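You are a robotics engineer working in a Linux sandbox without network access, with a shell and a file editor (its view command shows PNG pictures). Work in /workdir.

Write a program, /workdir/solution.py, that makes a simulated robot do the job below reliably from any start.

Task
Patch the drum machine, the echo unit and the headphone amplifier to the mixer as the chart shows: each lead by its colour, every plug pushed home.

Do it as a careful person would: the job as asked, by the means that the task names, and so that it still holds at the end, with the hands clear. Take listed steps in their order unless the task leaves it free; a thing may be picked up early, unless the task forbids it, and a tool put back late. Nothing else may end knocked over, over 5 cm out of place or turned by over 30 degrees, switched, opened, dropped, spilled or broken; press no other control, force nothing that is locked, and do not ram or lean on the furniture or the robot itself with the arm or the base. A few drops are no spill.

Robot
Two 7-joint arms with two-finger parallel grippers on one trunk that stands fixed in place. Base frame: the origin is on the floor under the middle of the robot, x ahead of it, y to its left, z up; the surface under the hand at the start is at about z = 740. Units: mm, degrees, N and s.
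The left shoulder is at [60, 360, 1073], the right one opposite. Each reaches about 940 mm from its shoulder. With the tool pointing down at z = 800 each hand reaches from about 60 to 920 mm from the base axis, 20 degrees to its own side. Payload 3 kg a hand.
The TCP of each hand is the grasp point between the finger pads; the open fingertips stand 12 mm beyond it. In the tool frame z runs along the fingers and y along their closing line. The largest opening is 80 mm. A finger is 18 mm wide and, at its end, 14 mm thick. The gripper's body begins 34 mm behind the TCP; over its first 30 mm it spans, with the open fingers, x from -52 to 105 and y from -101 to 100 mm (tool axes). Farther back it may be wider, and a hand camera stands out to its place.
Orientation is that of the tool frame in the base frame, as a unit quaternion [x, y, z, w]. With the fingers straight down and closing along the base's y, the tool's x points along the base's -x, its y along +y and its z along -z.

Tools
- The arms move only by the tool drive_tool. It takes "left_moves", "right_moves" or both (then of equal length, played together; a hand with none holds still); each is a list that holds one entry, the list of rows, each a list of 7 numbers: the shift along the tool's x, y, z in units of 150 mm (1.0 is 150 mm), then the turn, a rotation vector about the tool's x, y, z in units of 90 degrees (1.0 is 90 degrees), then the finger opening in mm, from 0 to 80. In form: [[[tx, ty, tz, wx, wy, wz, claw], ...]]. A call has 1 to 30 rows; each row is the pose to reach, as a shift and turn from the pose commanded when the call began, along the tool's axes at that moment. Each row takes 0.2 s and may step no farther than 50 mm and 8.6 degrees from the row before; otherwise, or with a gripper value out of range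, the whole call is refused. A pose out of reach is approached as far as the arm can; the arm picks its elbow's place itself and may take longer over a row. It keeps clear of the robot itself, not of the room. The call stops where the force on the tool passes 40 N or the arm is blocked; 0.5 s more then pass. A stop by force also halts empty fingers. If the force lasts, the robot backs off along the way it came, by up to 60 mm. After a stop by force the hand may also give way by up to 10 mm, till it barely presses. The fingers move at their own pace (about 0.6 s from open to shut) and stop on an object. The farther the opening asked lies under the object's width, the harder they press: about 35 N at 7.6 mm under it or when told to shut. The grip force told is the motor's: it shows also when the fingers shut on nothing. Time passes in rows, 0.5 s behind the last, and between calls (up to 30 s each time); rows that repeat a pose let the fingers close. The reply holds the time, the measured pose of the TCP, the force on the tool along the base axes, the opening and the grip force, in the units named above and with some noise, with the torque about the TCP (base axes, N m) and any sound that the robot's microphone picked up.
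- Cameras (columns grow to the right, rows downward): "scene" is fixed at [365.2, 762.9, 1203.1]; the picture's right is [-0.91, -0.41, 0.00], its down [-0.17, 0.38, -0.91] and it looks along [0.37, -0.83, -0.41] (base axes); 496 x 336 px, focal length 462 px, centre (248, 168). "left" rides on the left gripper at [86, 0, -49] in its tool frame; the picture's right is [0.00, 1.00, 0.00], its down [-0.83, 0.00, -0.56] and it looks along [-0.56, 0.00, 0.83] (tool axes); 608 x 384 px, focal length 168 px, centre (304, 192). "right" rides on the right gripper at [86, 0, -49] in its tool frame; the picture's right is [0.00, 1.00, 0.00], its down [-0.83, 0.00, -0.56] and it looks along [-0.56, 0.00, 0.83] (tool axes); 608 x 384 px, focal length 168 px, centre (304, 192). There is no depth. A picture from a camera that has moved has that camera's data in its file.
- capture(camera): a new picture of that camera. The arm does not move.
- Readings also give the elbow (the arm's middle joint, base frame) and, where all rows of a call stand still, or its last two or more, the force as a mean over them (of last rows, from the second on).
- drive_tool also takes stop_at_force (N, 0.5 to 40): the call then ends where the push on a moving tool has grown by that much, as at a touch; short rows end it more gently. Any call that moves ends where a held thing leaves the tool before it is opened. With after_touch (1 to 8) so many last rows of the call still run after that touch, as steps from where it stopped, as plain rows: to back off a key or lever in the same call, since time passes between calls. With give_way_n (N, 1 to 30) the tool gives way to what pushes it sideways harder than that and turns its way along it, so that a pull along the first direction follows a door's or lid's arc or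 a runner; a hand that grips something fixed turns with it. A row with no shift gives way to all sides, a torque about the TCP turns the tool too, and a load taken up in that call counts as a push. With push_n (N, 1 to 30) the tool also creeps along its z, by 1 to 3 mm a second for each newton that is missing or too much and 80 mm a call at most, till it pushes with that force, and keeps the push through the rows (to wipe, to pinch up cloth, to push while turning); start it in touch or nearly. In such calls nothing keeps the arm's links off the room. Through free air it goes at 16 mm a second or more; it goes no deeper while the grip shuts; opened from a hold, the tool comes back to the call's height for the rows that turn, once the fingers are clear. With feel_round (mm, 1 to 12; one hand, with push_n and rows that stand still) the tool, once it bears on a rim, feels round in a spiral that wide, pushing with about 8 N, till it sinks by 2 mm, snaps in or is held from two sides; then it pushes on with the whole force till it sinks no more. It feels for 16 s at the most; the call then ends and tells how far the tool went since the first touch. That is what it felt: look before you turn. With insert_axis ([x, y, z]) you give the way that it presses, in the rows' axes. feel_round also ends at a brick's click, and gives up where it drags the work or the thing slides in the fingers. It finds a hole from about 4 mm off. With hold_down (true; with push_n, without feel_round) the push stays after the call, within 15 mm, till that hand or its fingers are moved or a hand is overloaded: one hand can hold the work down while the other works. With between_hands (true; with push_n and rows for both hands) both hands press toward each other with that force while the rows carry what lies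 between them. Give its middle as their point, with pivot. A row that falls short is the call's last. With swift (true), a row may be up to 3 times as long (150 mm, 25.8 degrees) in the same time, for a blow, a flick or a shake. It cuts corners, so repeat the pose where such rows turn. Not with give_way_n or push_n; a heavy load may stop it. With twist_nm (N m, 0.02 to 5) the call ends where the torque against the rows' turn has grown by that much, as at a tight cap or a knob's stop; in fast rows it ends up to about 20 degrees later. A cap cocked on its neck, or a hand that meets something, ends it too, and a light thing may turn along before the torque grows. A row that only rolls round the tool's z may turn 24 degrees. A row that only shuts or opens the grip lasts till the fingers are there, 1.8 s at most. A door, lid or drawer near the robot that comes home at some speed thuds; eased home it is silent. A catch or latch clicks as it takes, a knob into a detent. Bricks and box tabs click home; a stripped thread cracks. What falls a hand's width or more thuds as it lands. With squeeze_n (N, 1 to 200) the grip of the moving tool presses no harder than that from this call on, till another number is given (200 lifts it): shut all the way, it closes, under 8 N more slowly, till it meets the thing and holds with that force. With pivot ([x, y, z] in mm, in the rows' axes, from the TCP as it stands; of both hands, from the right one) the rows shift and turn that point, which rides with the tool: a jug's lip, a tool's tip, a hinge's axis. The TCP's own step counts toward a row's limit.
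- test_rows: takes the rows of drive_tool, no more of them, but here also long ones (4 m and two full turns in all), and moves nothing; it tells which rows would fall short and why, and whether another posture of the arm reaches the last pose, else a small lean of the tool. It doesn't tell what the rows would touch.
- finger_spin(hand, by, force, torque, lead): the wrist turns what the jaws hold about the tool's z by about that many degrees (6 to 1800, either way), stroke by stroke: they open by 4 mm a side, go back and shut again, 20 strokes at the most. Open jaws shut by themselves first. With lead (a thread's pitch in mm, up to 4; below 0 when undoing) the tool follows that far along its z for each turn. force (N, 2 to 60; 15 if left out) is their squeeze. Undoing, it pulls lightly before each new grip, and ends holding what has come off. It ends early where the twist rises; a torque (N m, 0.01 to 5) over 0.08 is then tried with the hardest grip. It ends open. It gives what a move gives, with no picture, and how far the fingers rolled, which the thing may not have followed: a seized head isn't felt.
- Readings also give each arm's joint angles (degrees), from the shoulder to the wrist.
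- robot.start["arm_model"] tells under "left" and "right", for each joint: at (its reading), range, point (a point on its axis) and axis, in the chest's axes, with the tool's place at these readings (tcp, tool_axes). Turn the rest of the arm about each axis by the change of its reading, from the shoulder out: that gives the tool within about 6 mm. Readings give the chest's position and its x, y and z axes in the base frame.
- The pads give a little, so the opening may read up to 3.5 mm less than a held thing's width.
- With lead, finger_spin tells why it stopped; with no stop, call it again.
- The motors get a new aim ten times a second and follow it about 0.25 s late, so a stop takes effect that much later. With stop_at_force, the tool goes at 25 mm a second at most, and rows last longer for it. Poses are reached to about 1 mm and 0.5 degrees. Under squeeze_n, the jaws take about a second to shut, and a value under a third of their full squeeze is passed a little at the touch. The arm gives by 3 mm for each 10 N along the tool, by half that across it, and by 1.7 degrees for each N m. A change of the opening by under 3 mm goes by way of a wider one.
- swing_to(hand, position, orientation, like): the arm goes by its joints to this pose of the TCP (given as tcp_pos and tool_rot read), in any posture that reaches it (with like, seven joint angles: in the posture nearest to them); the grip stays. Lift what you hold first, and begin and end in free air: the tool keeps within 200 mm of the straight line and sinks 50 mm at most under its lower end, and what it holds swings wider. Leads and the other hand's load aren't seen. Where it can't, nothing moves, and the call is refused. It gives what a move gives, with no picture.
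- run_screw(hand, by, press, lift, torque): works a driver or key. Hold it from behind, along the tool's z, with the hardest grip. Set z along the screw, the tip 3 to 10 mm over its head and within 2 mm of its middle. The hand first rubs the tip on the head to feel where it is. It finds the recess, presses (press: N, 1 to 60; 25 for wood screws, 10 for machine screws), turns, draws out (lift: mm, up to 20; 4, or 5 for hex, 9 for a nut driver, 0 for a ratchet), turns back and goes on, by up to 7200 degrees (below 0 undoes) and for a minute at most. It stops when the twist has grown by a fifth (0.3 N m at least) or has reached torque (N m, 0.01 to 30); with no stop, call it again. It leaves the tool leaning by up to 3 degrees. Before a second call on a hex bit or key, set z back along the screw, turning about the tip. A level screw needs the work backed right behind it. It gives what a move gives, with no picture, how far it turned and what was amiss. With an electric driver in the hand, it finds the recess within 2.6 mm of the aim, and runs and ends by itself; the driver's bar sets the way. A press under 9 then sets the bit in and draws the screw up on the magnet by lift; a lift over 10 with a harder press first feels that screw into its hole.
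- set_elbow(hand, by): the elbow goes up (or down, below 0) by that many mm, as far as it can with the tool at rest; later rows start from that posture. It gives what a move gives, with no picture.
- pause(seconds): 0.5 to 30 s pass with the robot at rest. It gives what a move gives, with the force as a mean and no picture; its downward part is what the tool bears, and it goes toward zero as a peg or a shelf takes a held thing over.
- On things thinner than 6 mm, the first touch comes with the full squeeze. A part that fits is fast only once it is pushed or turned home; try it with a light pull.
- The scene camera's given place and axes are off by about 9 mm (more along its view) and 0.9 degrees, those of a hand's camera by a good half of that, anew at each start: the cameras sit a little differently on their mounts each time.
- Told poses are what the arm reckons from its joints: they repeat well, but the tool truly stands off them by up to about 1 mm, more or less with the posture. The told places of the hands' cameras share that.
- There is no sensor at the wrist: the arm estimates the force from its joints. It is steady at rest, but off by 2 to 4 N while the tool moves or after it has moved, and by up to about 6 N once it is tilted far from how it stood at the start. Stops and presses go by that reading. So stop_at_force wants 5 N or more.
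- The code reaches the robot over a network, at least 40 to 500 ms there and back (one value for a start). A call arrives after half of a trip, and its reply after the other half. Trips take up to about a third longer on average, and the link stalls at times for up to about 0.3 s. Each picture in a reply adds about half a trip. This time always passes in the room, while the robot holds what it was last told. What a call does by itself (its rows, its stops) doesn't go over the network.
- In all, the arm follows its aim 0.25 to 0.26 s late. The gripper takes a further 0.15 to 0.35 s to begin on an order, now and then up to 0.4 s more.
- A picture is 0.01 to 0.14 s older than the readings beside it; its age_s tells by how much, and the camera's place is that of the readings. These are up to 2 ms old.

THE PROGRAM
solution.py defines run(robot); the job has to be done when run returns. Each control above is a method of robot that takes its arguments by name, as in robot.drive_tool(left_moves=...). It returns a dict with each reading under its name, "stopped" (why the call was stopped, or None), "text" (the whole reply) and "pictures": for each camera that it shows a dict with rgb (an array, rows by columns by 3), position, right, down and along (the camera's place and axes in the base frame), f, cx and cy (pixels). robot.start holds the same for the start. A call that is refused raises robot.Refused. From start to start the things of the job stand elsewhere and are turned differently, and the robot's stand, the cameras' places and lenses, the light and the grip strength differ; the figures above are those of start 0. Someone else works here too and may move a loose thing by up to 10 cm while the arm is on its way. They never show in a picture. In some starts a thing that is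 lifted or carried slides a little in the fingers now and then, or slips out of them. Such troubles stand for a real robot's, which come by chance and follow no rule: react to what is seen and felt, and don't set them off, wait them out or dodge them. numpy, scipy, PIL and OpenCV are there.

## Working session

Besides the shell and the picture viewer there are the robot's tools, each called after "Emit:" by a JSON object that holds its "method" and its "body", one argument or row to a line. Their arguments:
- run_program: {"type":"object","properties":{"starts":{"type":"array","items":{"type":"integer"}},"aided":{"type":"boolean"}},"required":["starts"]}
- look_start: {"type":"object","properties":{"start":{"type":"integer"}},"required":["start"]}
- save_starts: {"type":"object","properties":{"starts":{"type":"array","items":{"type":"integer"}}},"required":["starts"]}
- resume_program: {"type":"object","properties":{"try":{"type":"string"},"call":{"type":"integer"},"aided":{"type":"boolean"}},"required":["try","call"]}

Start 0 reads:
t: 0.0
left_tcp_pos: [589.8, 197.2, 1007.1]
left_tool_rot: [-0.001, 1.0, 0.0, -0.001]
left_ft_force: [0.0, 0.0, 0.0]
left_wrist_torque: [0.0, 0.0, 0.0]
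left_grip_width: 80.1
left_gripper_force: 0.0
left_joint angles: [11.7, 5.2, 5.5, 122.0, -0.7, 52.9, 17.6]
left_elbow: [165.8, 330.0, 1380.1]
right_tcp_pos: [630.0, -303.5, 1024.5]
right_tool_rot: [0.0, 1.0, 0.0, 0.0]
right_ft_force: [0.0, 0.0, 0.0]
right_wrist_torque: [0.0, 0.0, 0.0]
right_grip_width: 80.1
right_gripper_force: 0.0
right_joint angles: [4.4, 6.9, 1.3, 116.9, -0.2, 56.1, 5.8]
right_elbow: [179.1, -349.2, 1376.9]
chest position: [0.1, -0.0, 1072.9]
chest axes: [[1.0, 0.0, 0.0], [0.0, 1.0, 0.0], [0.0, 0.0, 1.0]]
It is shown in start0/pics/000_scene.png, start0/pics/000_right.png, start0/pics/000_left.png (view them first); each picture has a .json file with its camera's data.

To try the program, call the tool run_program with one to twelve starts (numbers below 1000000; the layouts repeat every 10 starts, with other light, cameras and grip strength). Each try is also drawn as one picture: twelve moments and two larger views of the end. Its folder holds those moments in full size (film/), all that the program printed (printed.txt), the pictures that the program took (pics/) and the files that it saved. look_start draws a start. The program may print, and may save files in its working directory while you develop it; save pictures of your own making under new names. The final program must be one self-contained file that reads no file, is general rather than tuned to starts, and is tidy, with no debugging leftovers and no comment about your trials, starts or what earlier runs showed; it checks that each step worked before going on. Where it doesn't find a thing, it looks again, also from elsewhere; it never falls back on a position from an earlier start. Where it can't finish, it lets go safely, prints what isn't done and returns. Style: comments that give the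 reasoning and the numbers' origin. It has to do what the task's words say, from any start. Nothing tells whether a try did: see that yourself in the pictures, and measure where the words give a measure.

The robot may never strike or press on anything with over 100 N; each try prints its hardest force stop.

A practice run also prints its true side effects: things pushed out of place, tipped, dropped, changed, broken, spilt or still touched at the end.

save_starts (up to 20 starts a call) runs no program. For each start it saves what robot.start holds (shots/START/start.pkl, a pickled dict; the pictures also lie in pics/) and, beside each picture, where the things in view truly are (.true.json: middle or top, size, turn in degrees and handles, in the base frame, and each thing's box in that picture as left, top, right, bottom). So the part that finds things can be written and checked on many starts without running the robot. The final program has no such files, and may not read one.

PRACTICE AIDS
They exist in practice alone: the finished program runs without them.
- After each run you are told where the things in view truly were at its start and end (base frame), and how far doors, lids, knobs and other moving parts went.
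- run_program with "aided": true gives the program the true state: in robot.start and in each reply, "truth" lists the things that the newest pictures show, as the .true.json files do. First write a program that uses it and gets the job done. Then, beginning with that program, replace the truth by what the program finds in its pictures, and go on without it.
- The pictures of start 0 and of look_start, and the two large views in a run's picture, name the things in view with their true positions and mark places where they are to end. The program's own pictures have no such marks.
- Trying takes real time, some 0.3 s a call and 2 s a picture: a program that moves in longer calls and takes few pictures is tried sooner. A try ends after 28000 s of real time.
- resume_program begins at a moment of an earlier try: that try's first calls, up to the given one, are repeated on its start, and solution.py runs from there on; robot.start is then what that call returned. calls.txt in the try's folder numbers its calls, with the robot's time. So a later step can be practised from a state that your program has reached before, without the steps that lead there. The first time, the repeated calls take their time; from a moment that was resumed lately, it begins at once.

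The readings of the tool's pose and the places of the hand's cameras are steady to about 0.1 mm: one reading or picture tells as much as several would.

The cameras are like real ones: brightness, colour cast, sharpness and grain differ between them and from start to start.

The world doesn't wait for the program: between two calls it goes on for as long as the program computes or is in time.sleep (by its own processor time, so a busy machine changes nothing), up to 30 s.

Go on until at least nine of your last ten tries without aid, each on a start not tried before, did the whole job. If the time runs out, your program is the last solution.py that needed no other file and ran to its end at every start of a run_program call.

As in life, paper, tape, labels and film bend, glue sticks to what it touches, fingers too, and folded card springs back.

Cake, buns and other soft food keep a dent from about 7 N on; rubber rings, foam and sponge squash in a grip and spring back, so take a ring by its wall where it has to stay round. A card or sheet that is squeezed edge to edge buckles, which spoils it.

```bash
cd /workdir; ls -laR . | head -50; cat start0/pics/*.json; nproc; free -g; python3 -c "import cv2, numpy, scipy; print(cv2.__version__, numpy.__version__, scipy.__version__)"
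```

```text
.:
total 16
drwxr-xr-x  4 agent agent 4096 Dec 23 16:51 .
drwxr-xr-x 22 root  root  4096 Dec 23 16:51 ..
drwxr-xr-x  2 agent agent 4096 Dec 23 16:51 pics
drwxr-xr-x  3 agent agent 4096 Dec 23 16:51 start0

./pics:
total 8
drwxr-xr-x 2 agent agent 4096 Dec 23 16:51 .
drwxr-xr-x 4 agent agent 4096 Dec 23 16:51 ..

./start0:
total 12
drwxr-xr-x 3 agent agent 4096 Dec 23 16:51 .
drwxr-xr-x 4 agent agent 4096 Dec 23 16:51 ..
drwxr-xr-x 2 agent agent 4096 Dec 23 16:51 pics

./start0/pics:
total 924
drwxr-xr-x 2 agent agent   4096 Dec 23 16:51 .
drwxr-xr-x 3 agent agent   4096 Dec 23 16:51 ..
-rw-r--r-- 1 agent agent    193 Jan  1  1970 000_left.json
-rw-r--r-- 1 agent agent 345286 Jan  1  1970 000_left.png
-rw-r--r-- 1 agent agent    195 Jan  1  1970 000_right.json
-rw-r--r-- 1 agent agent 314749 Jan  1  1970 000_right.png
-rw-r--r-- 1 agent agent    197 Jan  1  1970 000_scene.json
-rw-r--r-- 1 agent agent 261892 Jan  1  1970 000_scene.png
{"position": [503.3, 196.9, 1055.8], "right": [-0.0029, 1.0, 0.0024], "down": [0.8274, 0.0011, 0.5616], "along": [0.5616, 0.0036, -0.8274], "f": 168.3, "cx": 304.0, "cy": 192.0, "age_s": 0.115}{"position": [544.0, -302.9, 1073.2], "right": [-0.0005, 1.0, 0.0015], "down": [0.8264, -0.0004, 0.5631], "along": [0.5631, 0.0015, -0.8264], "f": 168.3, "cx": 304.0, "cy": 192.0, "age_s": 0.101}{"position": [365.2, 762.9, 1203.1], "right": [-0.9114, -0.4114, 0.0], "down": [-0.1705, 0.3777, -0.9101], "along": [0.3744, -0.8295, -0.4145], "f": 461.6, "cx": 248.0, "cy": 168.0, "age_s": 0.097}2
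               total        used        free      shared  buff/cache   available
Mem:               3           0           3           0           0           3
Swap:              0           0           0
4.12.0 2.3.5 1.16.1
```

View /workdir/start0/pics/000_scene.png

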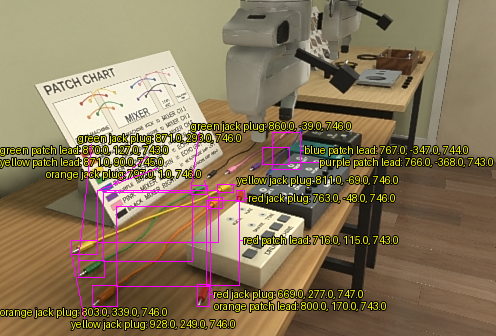

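View /workdir/start0/pics/000_right.png

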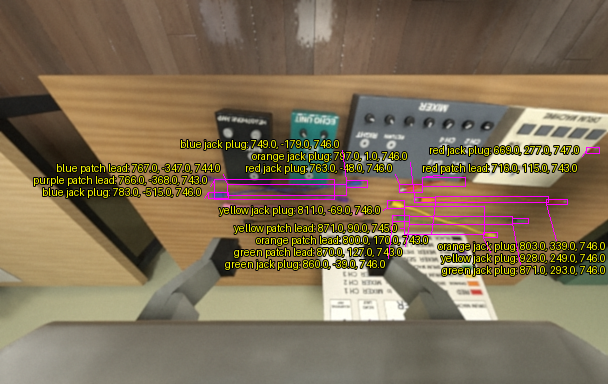

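View /workdir/start0/pics/000_left.png

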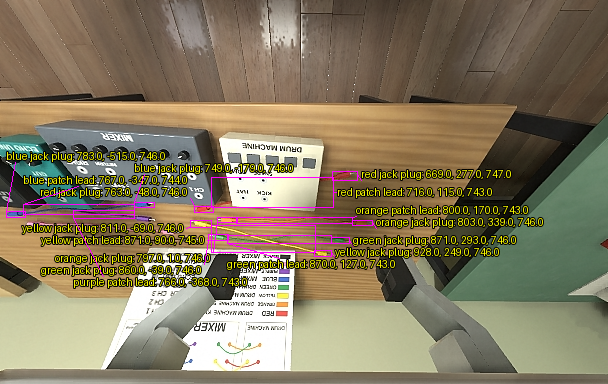

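Emit:
{"method": "save_starts", "body": {
  "starts": [0,1,2,3,4,5,6,7,8,9]
}}

```text
shots/0: start.pkl, pics/000_scene.true.json, pics/000_right.true.json, pics/000_left.true.json
shots/1: start.pkl, pics/000_scene.true.json, pics/000_right.true.json, pics/000_left.true.json
shots/2: start.pkl, pics/000_scene.true.json, pics/000_right.true.json, pics/000_left.true.json
shots/3: start.pkl, pics/000_scene.true.json, pics/000_right.true.json, pics/000_left.true.json
shots/4: start.pkl, pics/000_scene.true.json, pics/000_right.true.json, pics/000_left.true.json
shots/5: start.pkl, pics/000_scene.true.json, pics/000_right.true.json, pics/000_left.true.json
shots/6: start.pkl, pics/000_scene.true.json, pics/000_right.true.json, pics/000_left.true.json
shots/7: start.pkl, pics/000_scene.true.json, pics/000_right.true.json, pics/000_left.true.json
shots/8: start.pkl, pics/000_scene.true.json, pics/000_right.true.json, pics/000_left.true.json
shots/9: start.pkl, pics/000_scene.true.json, pics/000_right.true.json, pics/000_left.true.json
```

```bash
cd /workdir; ls -R shots/0; cat shots/0/pics/000_left.true.json; echo; cat shots/0/pics/000_scene.true.json; python3 -c "
import pickle
s=pickle.load(open('shots/0/start.pkl','rb'))
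for k,v in s.items():
    if k=='pictures':
        for c,p in v.items(): print(c,{a:(b if a!='rgb' else b.shape) for a,b in p.items()})
    else: print(k,':',v)
"
```

```text
shots/0:
pics
start.pkl

shots/0/pics:
000_left.json
000_left.png
000_left.true.json
000_right.json
000_right.png
000_right.true.json
000_scene.json
000_scene.png
000_scene.true.json
{"time_s": 0.0, "things": [{"name": "red patch lead", "centre": [716.0, 115.0, 743.0], "corners": [[756.0, -26.0, 746.0], [756.0, -26.0, 746.0], [675.0, 255.0, 745.0], [675.0, 255.0, 745.0]], "top_z": 746.0, "box": [211, 177, 333, 207]}, {"name": "red jack plug", "centre": [669.0, 277.0, 747.0], "size": [12.0, 12.0, 50.0], "yaw": 109.0, "tilt": 94, "foot_top_z": [739.0, 754.0], "box": [332, 171, 357, 180]}, {"name": "red jack plug", "centre": [763.0, -48.0, 746.0], "size": [12.0, 12.0, 50.0], "yaw": -1.0, "tilt": 90, "foot_top_z": [740.0, 752.0], "box": [194, 206, 213, 212]}, {"name": "orange patch lead", "centre": [800.0, 170.0, 743.0], "corners": [[798.0, 24.0, 746.0], [798.0, 24.0, 746.0], [803.0, 316.0, 746.0], [803.0, 316.0, 746.0]], "top_z": 746.0, "box": [236, 217, 352, 223]}, {"name": "orange jack plug", "centre": [803.0, 339.0, 746.0], "size": [12.0, 12.0, 50.0], "yaw": 178.0, "tilt": 90, "foot_top_z": [740.0, 752.0], "box": [352, 220, 372, 225]}, {"name": "orange jack plug", "centre": [797.0, 1.0, 746.0], "size": [12.0, 12.0, 50.0], "yaw": 0.0, "tilt": 90, "foot_top_z": [740.0, 752.0], "box": [217, 217, 237, 222]}, {"name": "yellow patch lead", "centre": [871.0, 90.0, 745.0], "corners": [[818.0, -47.0, 746.0], [922.0, 227.0, 746.0], [922.0, 227.0, 746.0], [818.0, -47.0, 746.0]], "top_z": 751.0, "box": [211, 225, 315, 252]}, {"name": "yellow jack plug", "centre": [928.0, 249.0, 746.0], "size": [12.0, 12.0, 50.0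], "yaw": 165.0, "tilt": 90, "foot_top_z": [738.0, 754.0], "box": [314, 250, 331, 256]}, {"name": "yellow jack plug", "centre": [811.0, -69.0, 746.0], "size": [12.0, 12.0, 50.0], "yaw": -19.0, "tilt": 90, "foot_top_z": [738.0, 754.0], "box": [190, 220, 211, 227]}, {"name": "green patch lead", "centre": [870.0, 127.0, 743.0], "corners": [[866.0, -16.0, 746.0], [866.0, -16.0, 746.0], [868.0, 271.0, 746.0], [868.0, 271.0, 746.0]], "top_z": 746.0, "box": [227, 235, 331, 243]}, {"name": "green jack plug", "centre": [871.0, 293.0, 746.0], "size": [12.0, 12.0, 50.0], "yaw": -21.0, "tilt": 90, "foot_top_z": [740.0, 752.0], "box": [331, 237, 349, 243]}, {"name": "green jack plug", "centre": [860.0, -39.0, 746.0], "size": [12.0, 12.0, 50.0], "yaw": -47.0, "tilt": 90, "foot_top_z": [740.0, 752.0], "box": [208, 234, 228, 240]}, {"name": "blue patch lead", "centre": [767.0, -347.0, 744.0], "corners": [[781.0, -492.0, 746.0], [781.0, -492.0, 746.0], [752.0, -202.0, 746.0], [752.0, -202.0, 746.0]], "top_z": 746.0, "box": [23, 204, 134, 214]}, {"name": "blue jack plug", "centre": [749.0, -179.0, 746.0], "size": [12.0, 12.0, 50.0], "yaw": -178.0, "tilt": 90, "foot_top_z": [740.0, 752.0], "box": [134, 202, 154, 207]}, {"name": "blue jack plug", "centre": [783.0, -515.0, 746.0], "size": [12.0, 12.0, 50.0], "yaw": -6.0, "tilt": 90, "foot_top_z": [740.0, 752.0], "box": [6, 211, 25, 217]}, {"name": "purple patch lead", "centre": [766.0, -368.0, 743.0], "corners": [[737.0, -510.0, 746.0], [793.0, -225.0, 746.0], [793.0, -225.0, 746.0], [737.0, -510.0, 746.0]], "top_z": 746.0, "box": [73, 210, 134, 218]}]}
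{"time_s": 0.0, "things": [{"name": "red patch lead", "centre": [716.0, 115.0, 743.0], "corners": [[756.0, -26.0, 746.0], [756.0, -26.0, 746.0], [675.0, 255.0, 745.0], [675.0, 255.0, 745.0]], "top_z": 746.0, "box": [206, 200, 239, 285]}, {"name": "red jack plug", "centre": [669.0, 277.0, 747.0], "size": [12.0, 12.0, 50.0], "yaw": 109.0, "tilt": 94, "foot_top_z": [739.0, 754.0], "box": [197, 284, 209, 306]}, {"name": "red jack plug", "centre": [763.0, -48.0, 746.0], "size": [12.0, 12.0, 50.0], "yaw": -1.0, "tilt": 90, "foot_top_z": [740.0, 752.0], "box": [236, 190, 244, 201]}, {"name": "orange patch lead", "centre": [800.0, 170.0, 743.0], "corners": [[798.0, 24.0, 746.0], [798.0, 24.0, 746.0], [803.0, 316.0, 746.0], [803.0, 316.0, 746.0]], "top_z": 746.0, "box": [116, 206, 210, 286]}, {"name": "orange jack plug", "centre": [803.0, 339.0, 746.0], "size": [12.0, 12.0, 50.0], "yaw": 178.0, "tilt": 90, "foot_top_z": [740.0, 752.0], "box": [92, 285, 117, 306]}, {"name": "orange jack plug", "centre": [797.0, 1.0, 746.0], "size": [12.0, 12.0, 50.0], "yaw": 0.0, "tilt": 90, "foot_top_z": [740.0, 752.0], "box": [208, 197, 222, 208]}, {"name": "yellow patch lead", "centre": [871.0, 90.0, 745.0], "corners": [[818.0, -47.0, 746.0], [922.0, 227.0, 746.0], [922.0, 227.0, 746.0], [818.0, -47.0, 746.0]], "top_z": 751.0, "box": [97, 190, 218, 242]}, {"name": "yellow jack plug", "centre": [928.0, 249.0, 746.0], "size": [12.0, 12.0, 50.0], "yaw": 165.0, "tilt": 90, "foot_top_z": [738.0, 754.0], "box": [71, 240, 97, 254]}, {"name": "yellow jack plug", "centre": [811.0, -69.0, 746.0], "size": [12.0, 12.0, 50.0], "yaw": -19.0, "tilt": 90, "foot_top_z": [738.0, 754.0], "box": [217, 184, 233, 192]}, {"name": "green patch lead", "centre": [870.0, 127.0, 743.0], "corners": [[866.0, -16.0, 746.0],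 [866.0, -16.0, 746.0], [868.0, 271.0, 746.0], [868.0, 271.0, 746.0]], "top_z": 746.0, "box": [103, 192, 192, 261]}, {"name": "green jack plug", "centre": [871.0, 293.0, 746.0], "size": [12.0, 12.0, 50.0], "yaw": -21.0, "tilt": 90, "foot_top_z": [740.0, 752.0], "box": [78, 260, 104, 277]}, {"name": "green jack plug", "centre": [860.0, -39.0, 746.0], "size": [12.0, 12.0, 50.0], "yaw": -47.0, "tilt": 90, "foot_top_z": [740.0, 752.0], "box": [191, 185, 207, 194]}, {"name": "blue patch lead", "centre": [767.0, -347.0, 744.0], "corners": [[781.0, -492.0, 746.0], [781.0, -492.0, 746.0], [752.0, -202.0, 746.0], [752.0, -202.0, 746.0]], "top_z": 746.0, "box": [272, 132, 300, 169]}, {"name": "blue jack plug", "centre": [749.0, -179.0, 746.0], "size": [12.0, 12.0, 50.0], "yaw": -178.0, "tilt": 90, "foot_top_z": [740.0, 752.0]}, {"name": "blue jack plug", "centre": [783.0, -515.0, 746.0], "size": [12.0, 12.0, 50.0], "yaw": -6.0, "tilt": 90, "foot_top_z": [740.0, 752.0]}, {"name": "purple patch lead", "centre": [766.0, -368.0, 743.0], "corners": [[737.0, -510.0, 746.0], [793.0, -225.0, 746.0], [793.0, -225.0, 746.0], [737.0, -510.0, 746.0]], "top_z": 746.0, "box": [262, 147, 289, 164]}]}stopped : None
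text : t: 0.0
left_tcp_pos: [589.8, 197.2, 1007.1]
left_tool_rot: [-0.001, 1.0, 0.0, -0.001]
left_ft_force: [0.0, 0.0, 0.0]
left_wrist_torque: [0.0, 0.0, 0.0]
left_grip_width: 80.1
left_gripper_force: 0.0
left_joint angles: [11.7, 5.2, 5.5, 122.0, -0.7, 52.9, 17.6]
left_elbow: [165.8, 330.0, 1380.1]
right_tcp_pos: [630.0, -303.5, 1024.5]
right_tool_rot: [0.0, 1.0, 0.0, 0.0]
right_ft_force: [0.0, 0.0, 0.0]
right_wrist_torque: [0.0, 0.0, 0.0]
right_grip_width: 80.1
right_gripper_force: 0.0
right_joint angles: [4.4, 6.9, 1.3, 116.9, -0.2, 56.1, 5.8]
right_elbow: [179.1, -349.2, 1376.9]
chest position: [0.1, -0.0, 1072.9]
chest axes: [[1.0, 0.0, 0.0], [0.0, 1.0, 0.0], [0.0, 0.0, 1.0]]
t : 0.0
left_tcp_pos : [589.8, 197.2, 1007.1]
left_tool_rot : [-0.001, 1.0, 0.0, -0.001]
left_ft_force : [0.0, 0.0, 0.0]
left_wrist_torque : [0.0, 0.0, 0.0]
left_grip_width : 80.1
left_gripper_force : 0.0
left_joint angles : [11.7, 5.2, 5.5, 122.0, -0.7, 52.9, 17.6]
left_elbow : [165.8, 330.0, 1380.1]
right_tcp_pos : [630.0, -303.5, 1024.5]
right_tool_rot : [0.0, 1.0, 0.0, 0.0]
right_ft_force : [0.0, 0.0, 0.0]
right_wrist_torque : [0.0, 0.0, 0.0]
right_grip_width : 80.1
right_gripper_force : 0.0
right_joint angles : [4.4, 6.9, 1.3, 116.9, -0.2, 56.1, 5.8]
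right_elbow : [179.1, -349.2, 1376.9]
chest position : [0.1, -0.0, 1072.9]
chest axes : [[1.0, 0.0, 0.0], [0.0, 1.0, 0.0], [0.0, 0.0, 1.0]]
scene {'position': array([ 365.2,  762.9, 1203.1]), 'right': array([-0.9114, -0.4114,  0.    ]), 'down': array([-0.1705,  0.3777, -0.9101]), 'along': array([ 0.3744, -0.8295, -0.4145]), 'f': 461.6, 'cx': 248.0, 'cy': 168.0, 'age_s': 0.097, 'rgb': (336, 496, 3)}
right {'position': array([ 544. , -302.9, 1073.2]), 'right': array([-5.0e-04,  1.0e+00,  1.5e-03]), 'down': array([ 8.264e-01, -4.000e-04,  5.631e-01]), 'along': array([ 0.5631,  0.0015, -0.8264]), 'f': 168.3, 'cx': 304.0, 'cy': 192.0, 'age_s': 0.101, 'rgb': (384, 608, 3)}
left {'position': array([ 503.3,  196.9, 1055.8]), 'right': array([-0.0029,  1.    ,  0.0024]), 'down': array([0.8274, 0.0011, 0.5616]), 'along': array([ 0.5616,  0.0036, -0.8274]), 'f': 168.3, 'cx': 304.0, 'cy': 192.0, 'age_s': 0.115, 'rgb': (384, 608, 3)}
arm_model : {'left': {'at': [11.66, 5.18, 5.5, 122.0, -0.66, 52.91, 17.64], 'range': [[-164.0, 164.0], [-99.0, 99.0], [-164.0, 164.0], [6.0, 174.0], [-164.0, 164.0], [-33.0, 179.0], [-209.0, 119.0]], 'point': [[60.0, 360.0, 0.0], [60.0, 360.0, 0.0], [88.0, 354.2, 314.7], [166.5, 329.9, 307.3], [506.1, 223.7, 141.1], [506.1, 223.7, 141.1], [589.9, 197.2, 34.0]], 'axis': [[0.0, 0.0, -1.0], [0.2022, 0.9794, 0.0], [-0.0885, 0.0183, -0.9959], [0.2948, 0.9555, -0.0087], [-0.76, 0.24, 0.604], [0.3014, 0.9535, 0.0004], [0.001, -0.0008, 1.0]], 'slides': [False, False, False, False, False, False, False], 'tcp': [589.8, 197.3, -66.0], 'tool_axes': [[-1.0, -0.0017, 0.001], [-0.0017, 1.0, 0.0008], [-0.001, 0.0008, -1.0]]}, 'right': {'at': [4.42, 6.9, 1.28, 116.94, -0.21, 56.12, 5.84], 'range': [[-164.0, 164.0], [-99.0, 99.0], [-164.0, 164.0], [6.0, 174.0], [-164.0, 164.0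], [-33.0, 179.0], [-209.0, 119.0]], 'point': [[60.0, -360.0, 0.0], [60.0, -360.0, 0.0], [97.9, -357.1, 313.7], [179.3, -348.9, 303.8], [542.4, -312.4, 158.5], [542.4, -312.4, 158.5], [630.0, -303.5, 51.5]], 'axis': [[0.0, 0.0, 1.0], [-0.0771, 0.997, 0.0], [0.1198, 0.0093, 0.9928], [-0.0991, 0.9951, 0.0027], [0.8263, 0.0838, -0.5569], [-0.1012, 0.9949, -0.0004], [0.0007, -0.0003, -1.0]], 'slides': [False, False, False, False, False, False, False], 'tcp': [630.1, -303.5, -48.5], 'tool_axes': [[-1.0, 0.0006, -0.0007], [0.0006, 1.0, -0.0003], [0.0007, -0.0003, -1.0]]}}
```

```bash
cd /workdir; mkdir -p v; cat > mont.py <<'E'
import sys,cv2,numpy as np
def mont(out,files,scale=1,cols=2):
    ims=[cv2.imread(f) for f in files]
    ims=[cv2.resize(i,None,fx=scale,fy=scale,interpolation=cv2.INTER_CUBIC) for i in ims]
    h=max(i.shape[0] for i in ims);w=max(i.shape[1] for i in ims)
    rows=(len(ims)+cols-1)//cols
    M=np.zeros((rows*h,cols*w,3),np.uint8)
    for k,i in enumerate(ims):
        M[(k//cols)*h:(k//cols)*h+i.shape[0],(k%cols)*w:(k%cols)*w+i.shape[1]]=i
    cv2.imwrite(out,M)
if __name__=='__main__':
    mont(sys.argv[1],sys.argv[4:],float(sys.argv[2]),int(sys.argv[3]))
E
python3 mont.py v/a.png 3 1 shots/0/pics/000_scene.png
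python3 mont.py v/b.png 2.5 1 shots/0/pics/000_left.png
python3 mont.py v/c.png 1 3 shots/?/pics/000_scene.png
python3 mont.py v/d.png 1 3 shots/?/pics/000_left.png
```

```text
(no output)
```

View /workdir/v/a.png

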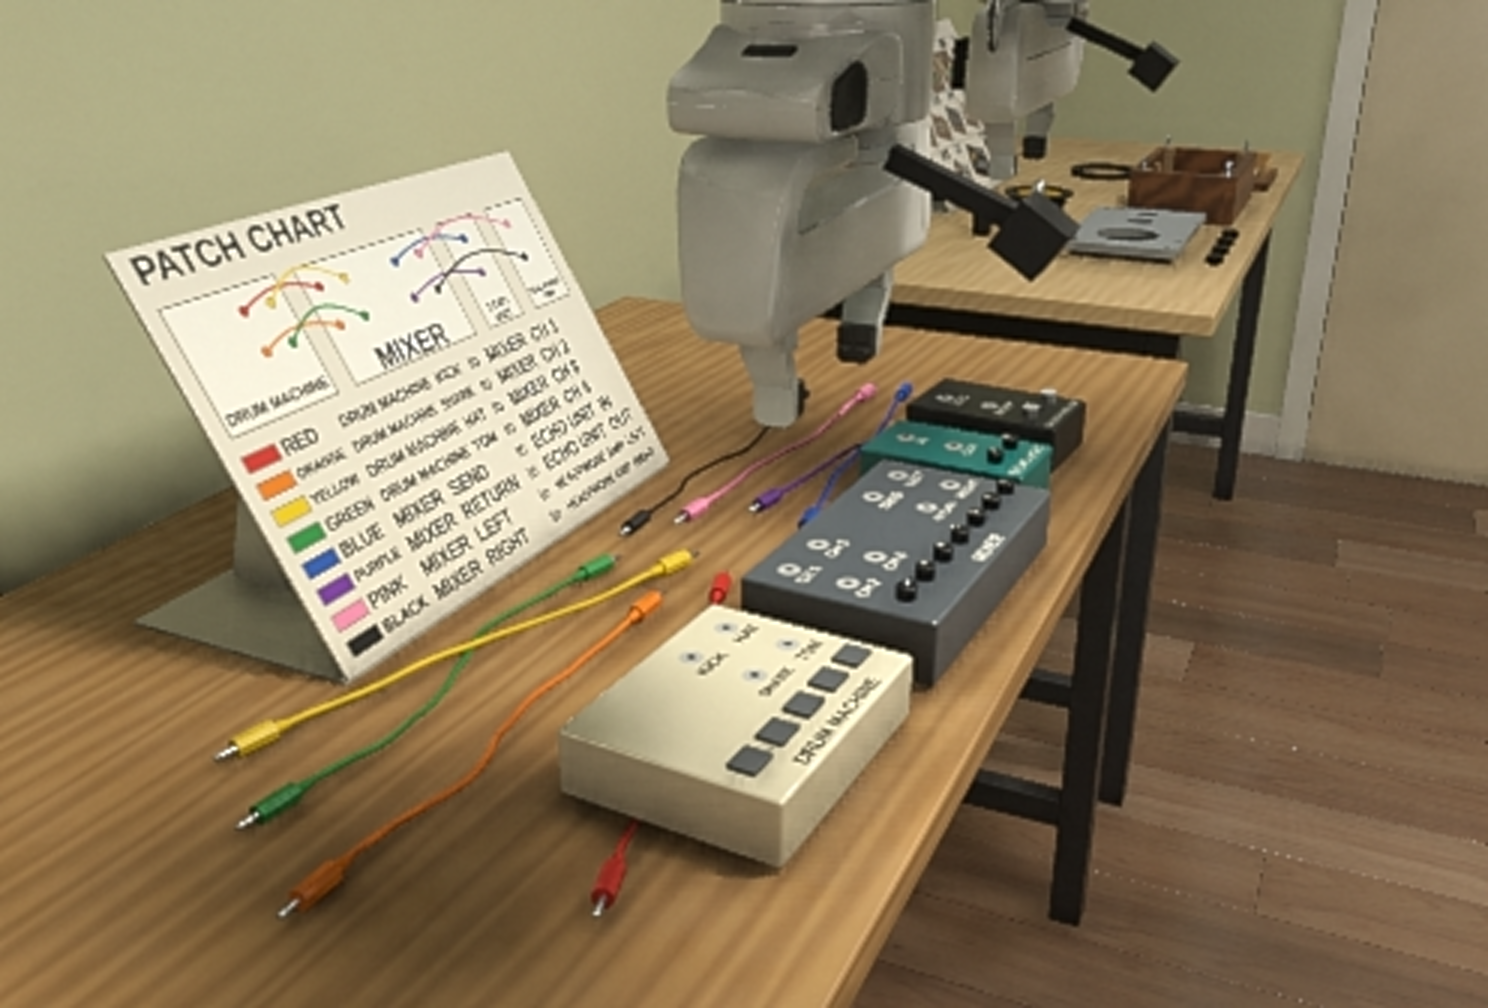

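View /workdir/v/b.png

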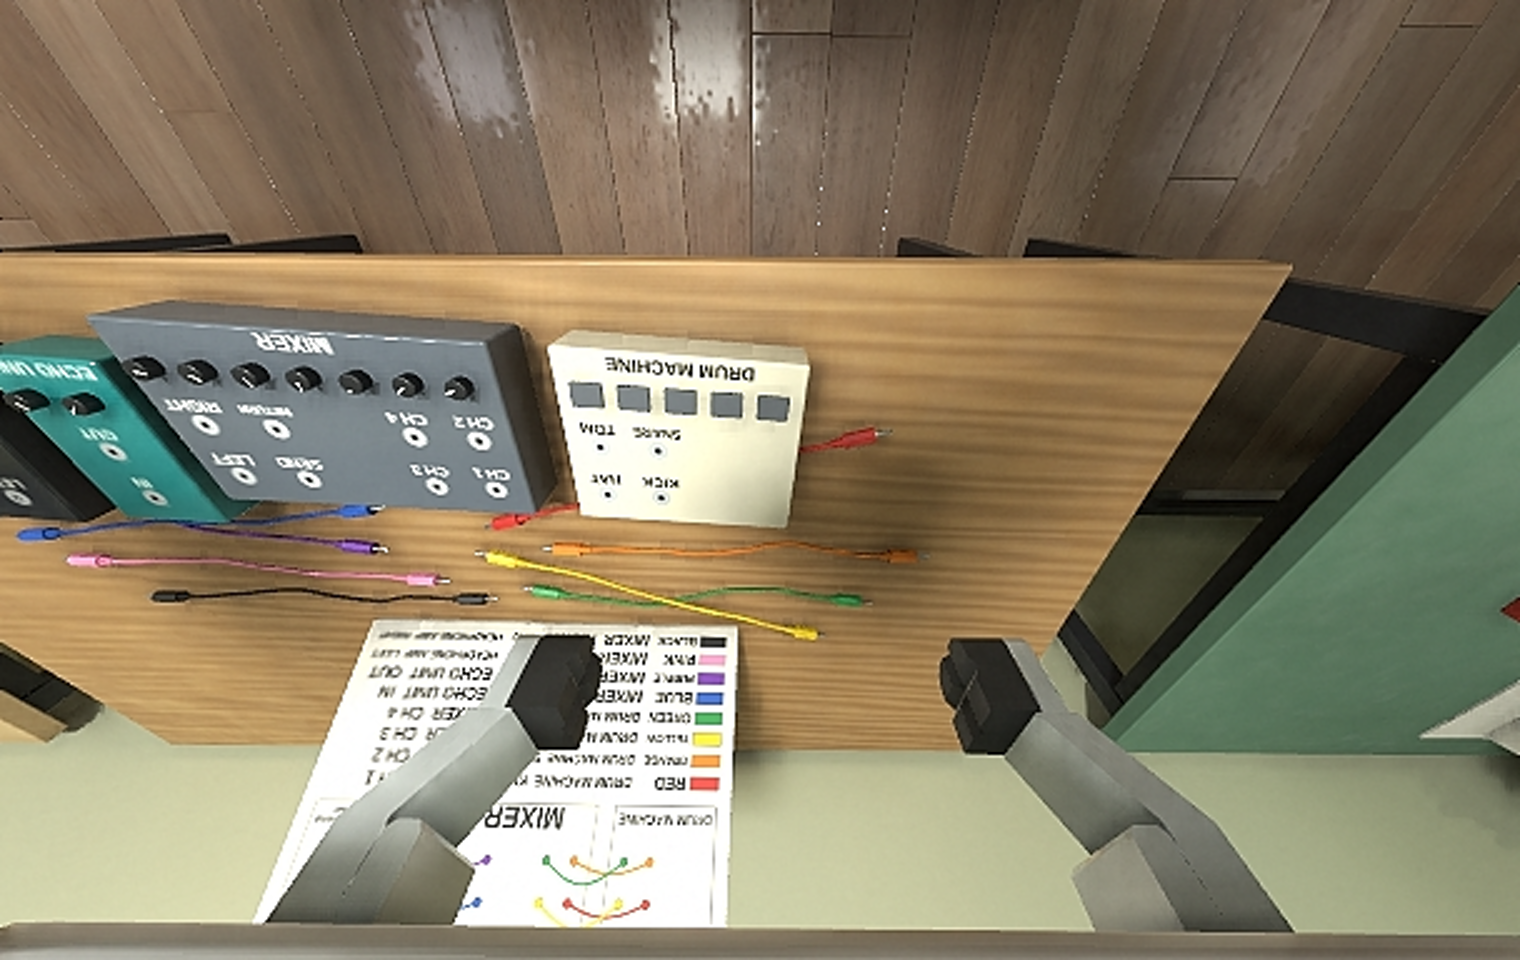

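View /workdir/v/c.png

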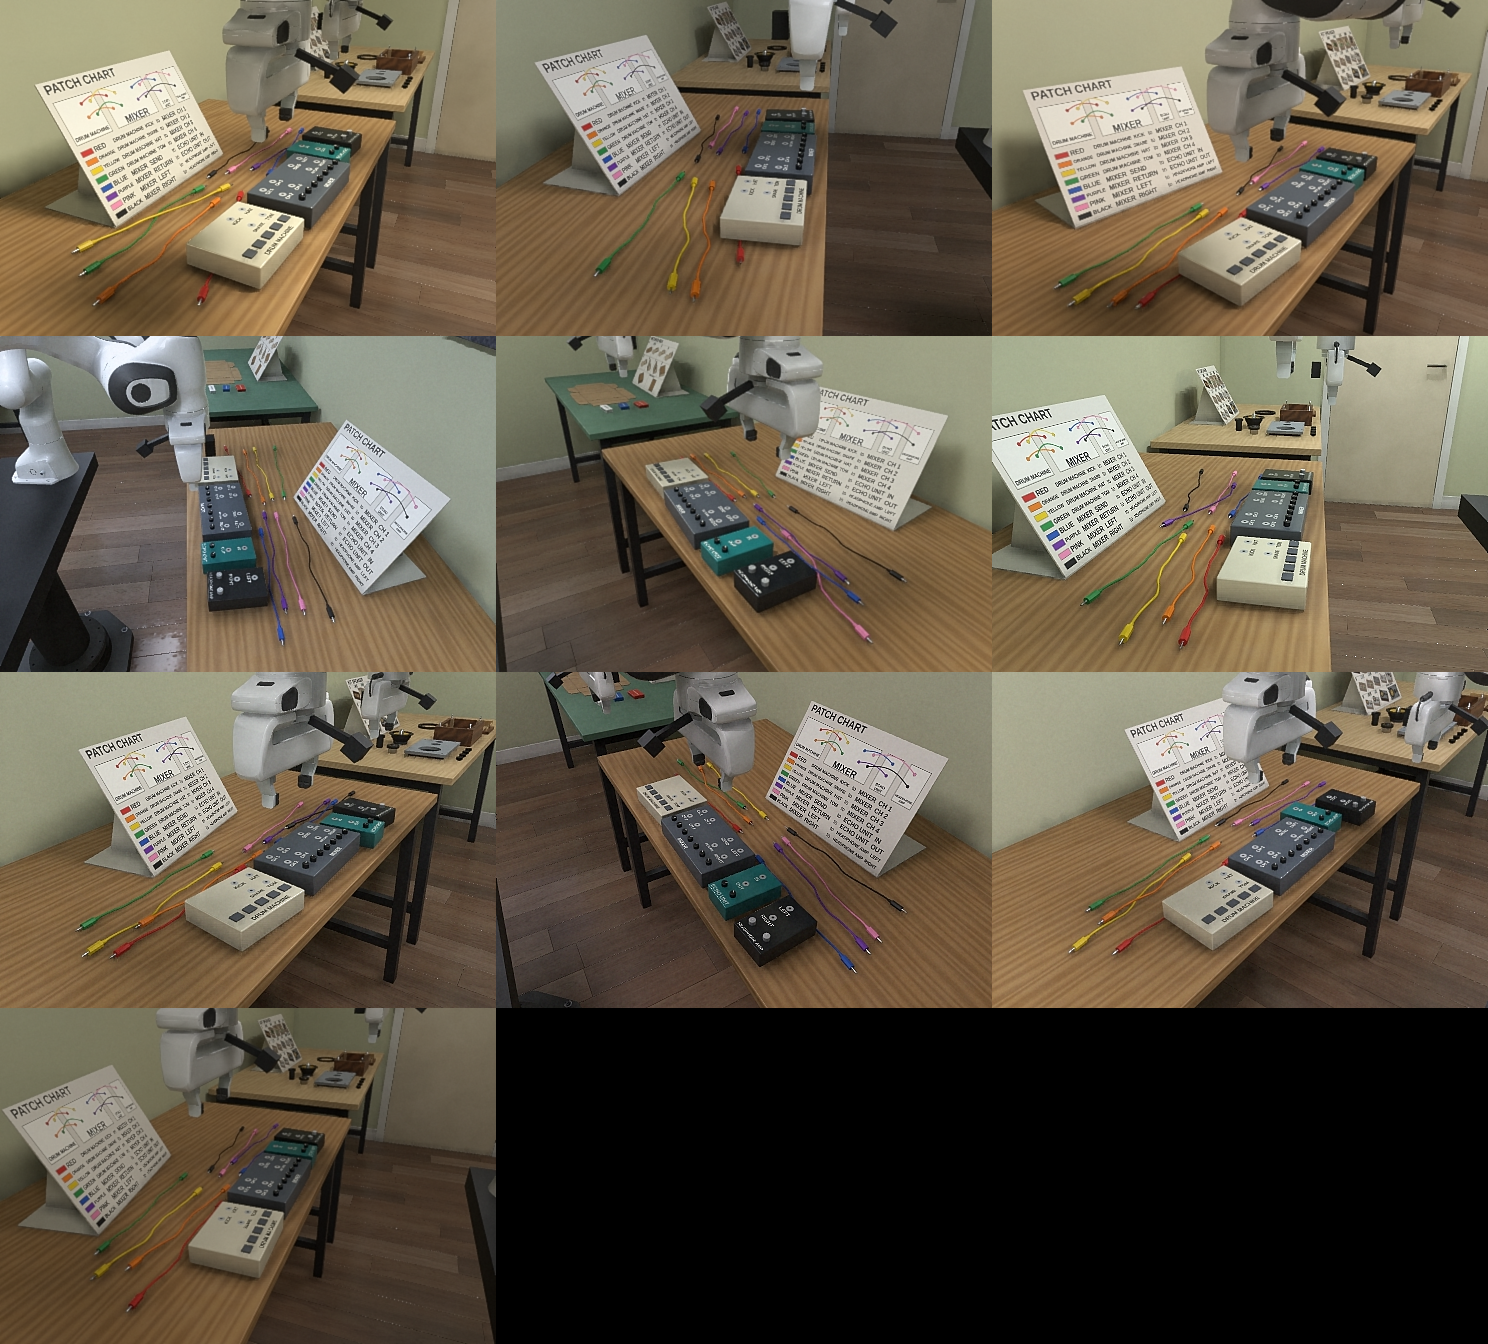

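View /workdir/v/d.png

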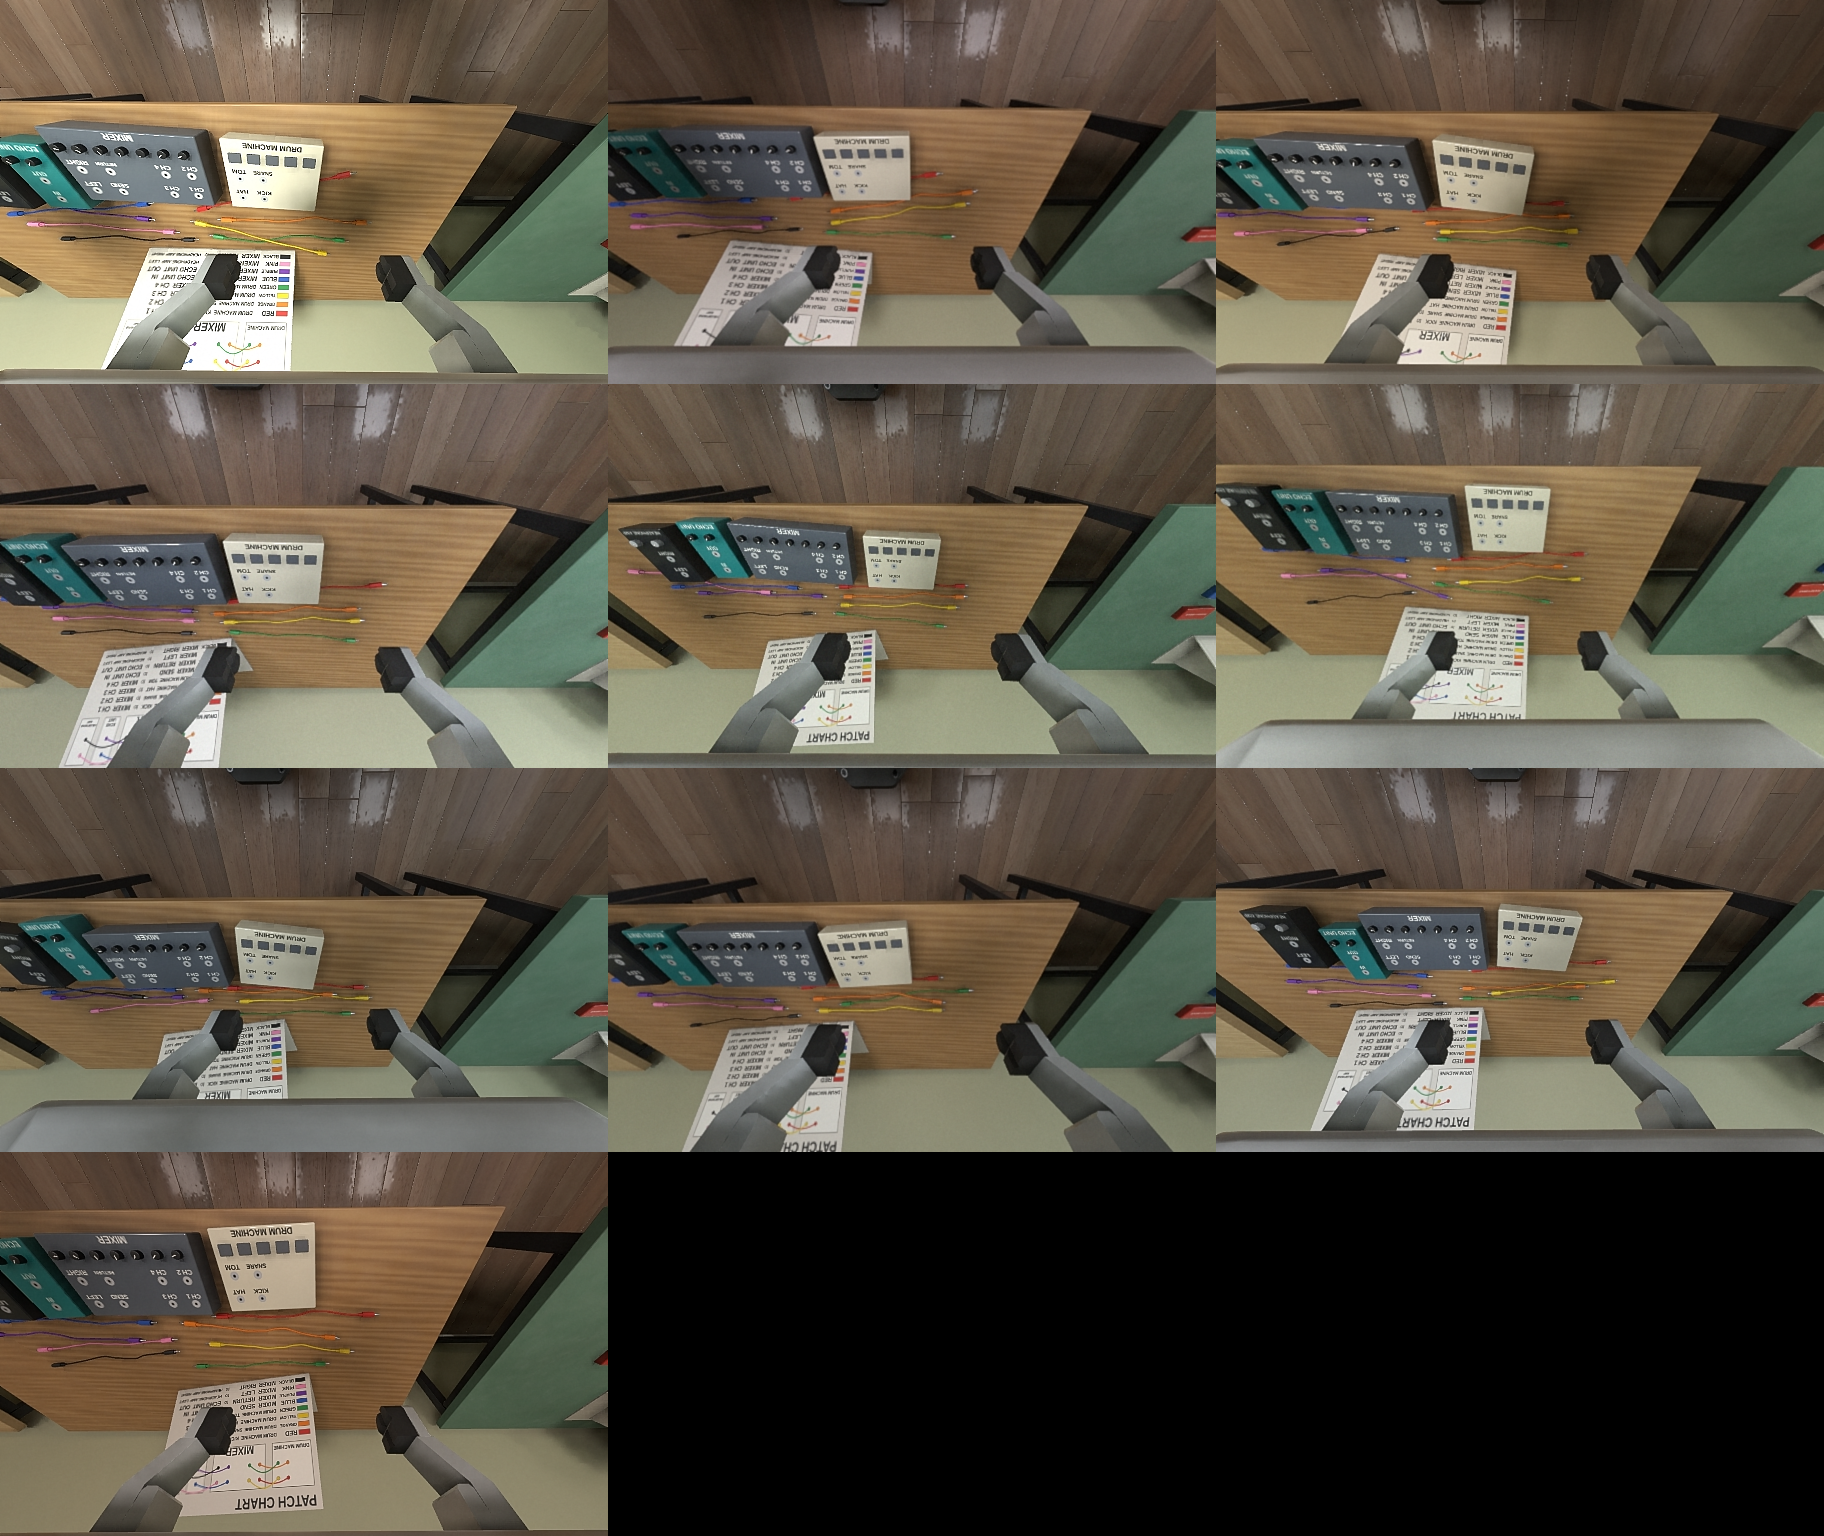

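```bash
cd /workdir; python3 -c "
import json,pickle
for s in range(10):
    seen={}
    for c in ['scene','left','right']:
        for t in json.load(open(f'shots/{s}/pics/000_{c}.true.json'))['things']:
            seen[(t['name'],tuple(t['centre']))]=t
    st=pickle.load(open(f'shots/{s}/start.pkl','rb'))
    print(s,st['left_tcp_pos'],st['right_tcp_pos'],st['chest position'],[ (c,p['f'],p['rgb'].shape) for c,p in st['pictures'].items()], st['pictures']['scene']['position'])
    print('   ',[(k[0].split()[0],)+k[1] for k in seen if 'lead' not in k[0]])
    print('   ',set(k[0] for k in seen if 'lead' not in k[0] and 'plug' not in k[0]))
"
python3 mont.py v/d.png 1 3 shots/?/pics/000_right.png
```

```text
0 [589.8, 197.2, 1007.1] [630.0, -303.5, 1024.5] [0.1, -0.0, 1072.9] [('scene', 461.6, (336, 496, 3)), ('right', 168.3, (384, 608, 3)), ('left', 168.3, (384, 608, 3))] [ 365.2  762.9 1203.1]
    [('red', 669.0, 277.0, 747.0), ('red', 763.0, -48.0, 746.0), ('orange', 803.0, 339.0, 746.0), ('orange', 797.0, 1.0, 746.0), ('yellow', 928.0, 249.0, 746.0), ('yellow', 811.0, -69.0, 746.0), ('green', 871.0, 293.0, 746.0), ('green', 860.0, -39.0, 746.0), ('blue', 749.0, -179.0, 746.0), ('blue', 783.0, -515.0, 746.0)]
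    set()
1 [581.8, 208.7, 1033.3] [528.7, -247.8, 1044.9] [0.1, -0.0, 1073.0] [('scene', 438.5, (336, 496, 3)), ('right', 168.3, (384, 608, 3)), ('left', 168.3, (384, 608, 3))] [ 551.7  833.2 1165.9]
    [('red', 673.0, 257.0, 747.0), ('red', 742.0, -74.0, 746.0), ('orange', 721.0, 348.0, 746.0), ('orange', 781.0, 15.0, 746.0), ('yellow', 759.0, 338.0, 746.0), ('yellow', 823.0, 6.0, 746.0), ('green', 878.0, 320.0, 746.0), ('green', 862.0, -17.0, 746.0), ('blue', 749.0, -196.0, 746.0), ('blue', 765.0, -534.0, 746.0), ('purple', 810.0, -174.0, 746.0)]
    set()
2 [579.0, 254.7, 1009.7] [535.1, -286.3, 1095.5] [-0.0, -0.0, 1072.9] [('scene', 459.6, (336, 496, 3)), ('right', 168.3, (384, 608, 3)), ('left', 168.3, (384, 608, 3))] [ 293.8  778.1 1211.8]
    [('red', 732.0, 345.0, 746.0), ('red', 753.0, 7.0, 746.0), ('orange', 771.0, 364.0, 746.0), ('orange', 795.0, 27.0, 746.0), ('yellow', 824.0, 394.0, 746.0), ('yellow', 827.0, 56.0, 746.0), ('green', 878.0, 376.0, 746.0), ('green', 857.0, 39.0, 746.0), ('blue', 746.0, -407.0, 746.0), ('purple', 783.0, -138.0, 746.0)]
    set()
3 [562.6, 278.4, 1004.7] [584.8, -179.4, 1026.3] [0.2, 0.0, 1072.9] [('scene', 336.1, (336, 496, 3)), ('right', 168.3, (384, 608, 3)), ('left', 168.3, (384, 608, 3))] [ 606.5 -816.9 1426. ]
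    [('red', 704.0, 440.0, 746.0), ('red', 753.0, 106.0, 746.0), ('orange', 780.0, 397.0, 746.0), ('orange', 795.0, 59.0, 746.0), ('yellow', 822.0, 414.0, 746.0), ('yellow', 828.0, 76.0, 746.0), ('green', 909.0, 416.0, 746.0), ('green', 871.0, 80.0, 746.0), ('blue', 761.0, -91.0, 746.0), ('blue', 746.0, -428.0, 746.0)]
    set()
4 [541.1, 267.6, 1085.4] [615.8, -311.2, 1055.5] [-0.0, 0.1, 1072.9] [('scene', 405.8, (336, 496, 3)), ('right', 168.3, (384, 608, 3)), ('left', 168.3, (384, 608, 3))] [ 268.8 -823.1 1274.8]
    [('red', 756.0, 402.0, 746.0), ('red', 761.0, 64.0, 746.0), ('orange', 796.0, 408.0, 746.0), ('orange', 796.0, 70.0, 746.0), ('yellow', 842.0, 390.0, 746.0), ('yellow', 831.0, 52.0, 746.0), ('green', 931.0, 360.0, 746.0), ('green', 872.0, 27.0, 746.0), ('blue', 764.0, -79.0, 746.0), ('blue', 762.0, -417.0, 746.0)]
    set()
5 [626.1, 118.4, 1099.6] [541.9, -352.9, 1008.8] [-0.2, 0.0, 1073.1] [('scene', 461.6, (336, 496, 3)), ('right', 168.3, (384, 608, 3)), ('left', 168.3, (384, 608, 3))] [ 586.3  804.9 1130.7]
    [('red', 740.0, 282.0, 746.0), ('red', 755.0, -55.0, 746.0), ('orange', 779.0, 232.0, 746.0), ('orange', 785.0, -106.0, 746.0), ('yellow', 822.0, 289.0, 746.0), ('yellow', 835.0, -49.0, 746.0), ('green', 913.0, 207.0, 746.0), ('green', 841.0, -123.0, 746.0), ('blue', 758.0, -205.0, 746.0), ('blue', 726.0, -542.0, 746.0)]
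    set()
6 [540.6, 190.5, 1020.0] [601.1, -346.4, 1006.1] [-0.1, -0.0, 1073.0] [('scene', 458.6, (336, 496, 3)), ('right', 168.3, (384, 608, 3)), ('left', 168.3, (384, 608, 3))] [ 235.8  710.3 1212.1]
    [('red', 765.0, 337.0, 746.0), ('red', 766.0, -1.0, 746.0), ('orange', 792.0, 257.0, 746.0), ('orange', 773.0, -80.0, 746.0), ('yellow', 807.0, 358.0, 746.0), ('yellow', 816.0, 20.0, 746.0), ('green', 874.0, 319.0, 746.0), ('green', 873.0, -19.0, 746.0), ('blue', 769.0, -163.0, 746.0), ('blue', 777.0, -501.0, 746.0)]
    set()
7 [523.6, 172.7, 1037.1] [566.7, -350.8, 1086.5] [-0.1, -0.0, 1073.1] [('scene', 418.6, (336, 496, 3)), ('right', 168.3, (384, 608, 3)), ('left', 168.3, (384, 608, 3))] [ 306.2 -885.8 1409.9]
    [('red', 725.0, 222.0, 746.0), ('red', 752.0, -114.0, 746.0), ('orange', 811.0, 237.0, 746.0), ('orange', 795.0, -97.0, 746.0), ('yellow', 848.0, 241.0, 746.0), ('yellow', 845.0, -97.0, 746.0), ('green', 770.0, 308.0, 746.0), ('green', 817.0, -25.0, 746.0), ('blue', 736.0, -249.0, 746.0), ('blue', 721.0, -586.0, 746.0)]
    set()
8 [544.9, 97.7, 1062.4] [422.7, -295.7, 1003.3] [0.1, -0.1, 1073.1] [('scene', 461.6, (336, 496, 3)), ('right', 168.3, (384, 608, 3)), ('left', 168.3, (384, 608, 3))] [ 174.6  663.8 1311.7]
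    [('red', 717.0, 316.0, 746.0), ('red', 742.0, -21.0, 746.0), ('orange', 804.0, 279.0, 746.0), ('orange', 811.0, -59.0, 746.0), ('yellow', 785.0, 360.0, 746.0), ('yellow', 831.0, 25.0, 746.0), ('green', 855.0, 271.0, 746.0), ('green', 855.0, -67.0, 746.0), ('blue', 763.0, -173.0, 746.0), ('blue', 728.0, -509.0, 746.0)]
    set()
9 [653.3, 157.9, 1059.9] [460.0, -341.6, 1104.2] [-0.1, 0.0, 1072.9] [('scene', 406.8, (336, 496, 3)), ('right', 168.3, (384, 608, 3)), ('left', 168.3, (384, 608, 3))] [ 383.   714.3 1237.5]
    [('red', 733.0, 306.0, 746.0), ('red', 734.0, -32.0, 746.0), ('orange', 794.0, 222.0, 746.0), ('orange', 753.0, -113.0, 746.0), ('yellow', 837.0, 265.0, 746.0), ('yellow', 812.0, -72.0, 746.0), ('green', 881.0, 204.0, 746.0), ('green', 887.0, -134.0, 746.0), ('blue', 750.0, -214.0, 746.0), ('blue', 741.0, -552.0, 746.0)]
    set()
```

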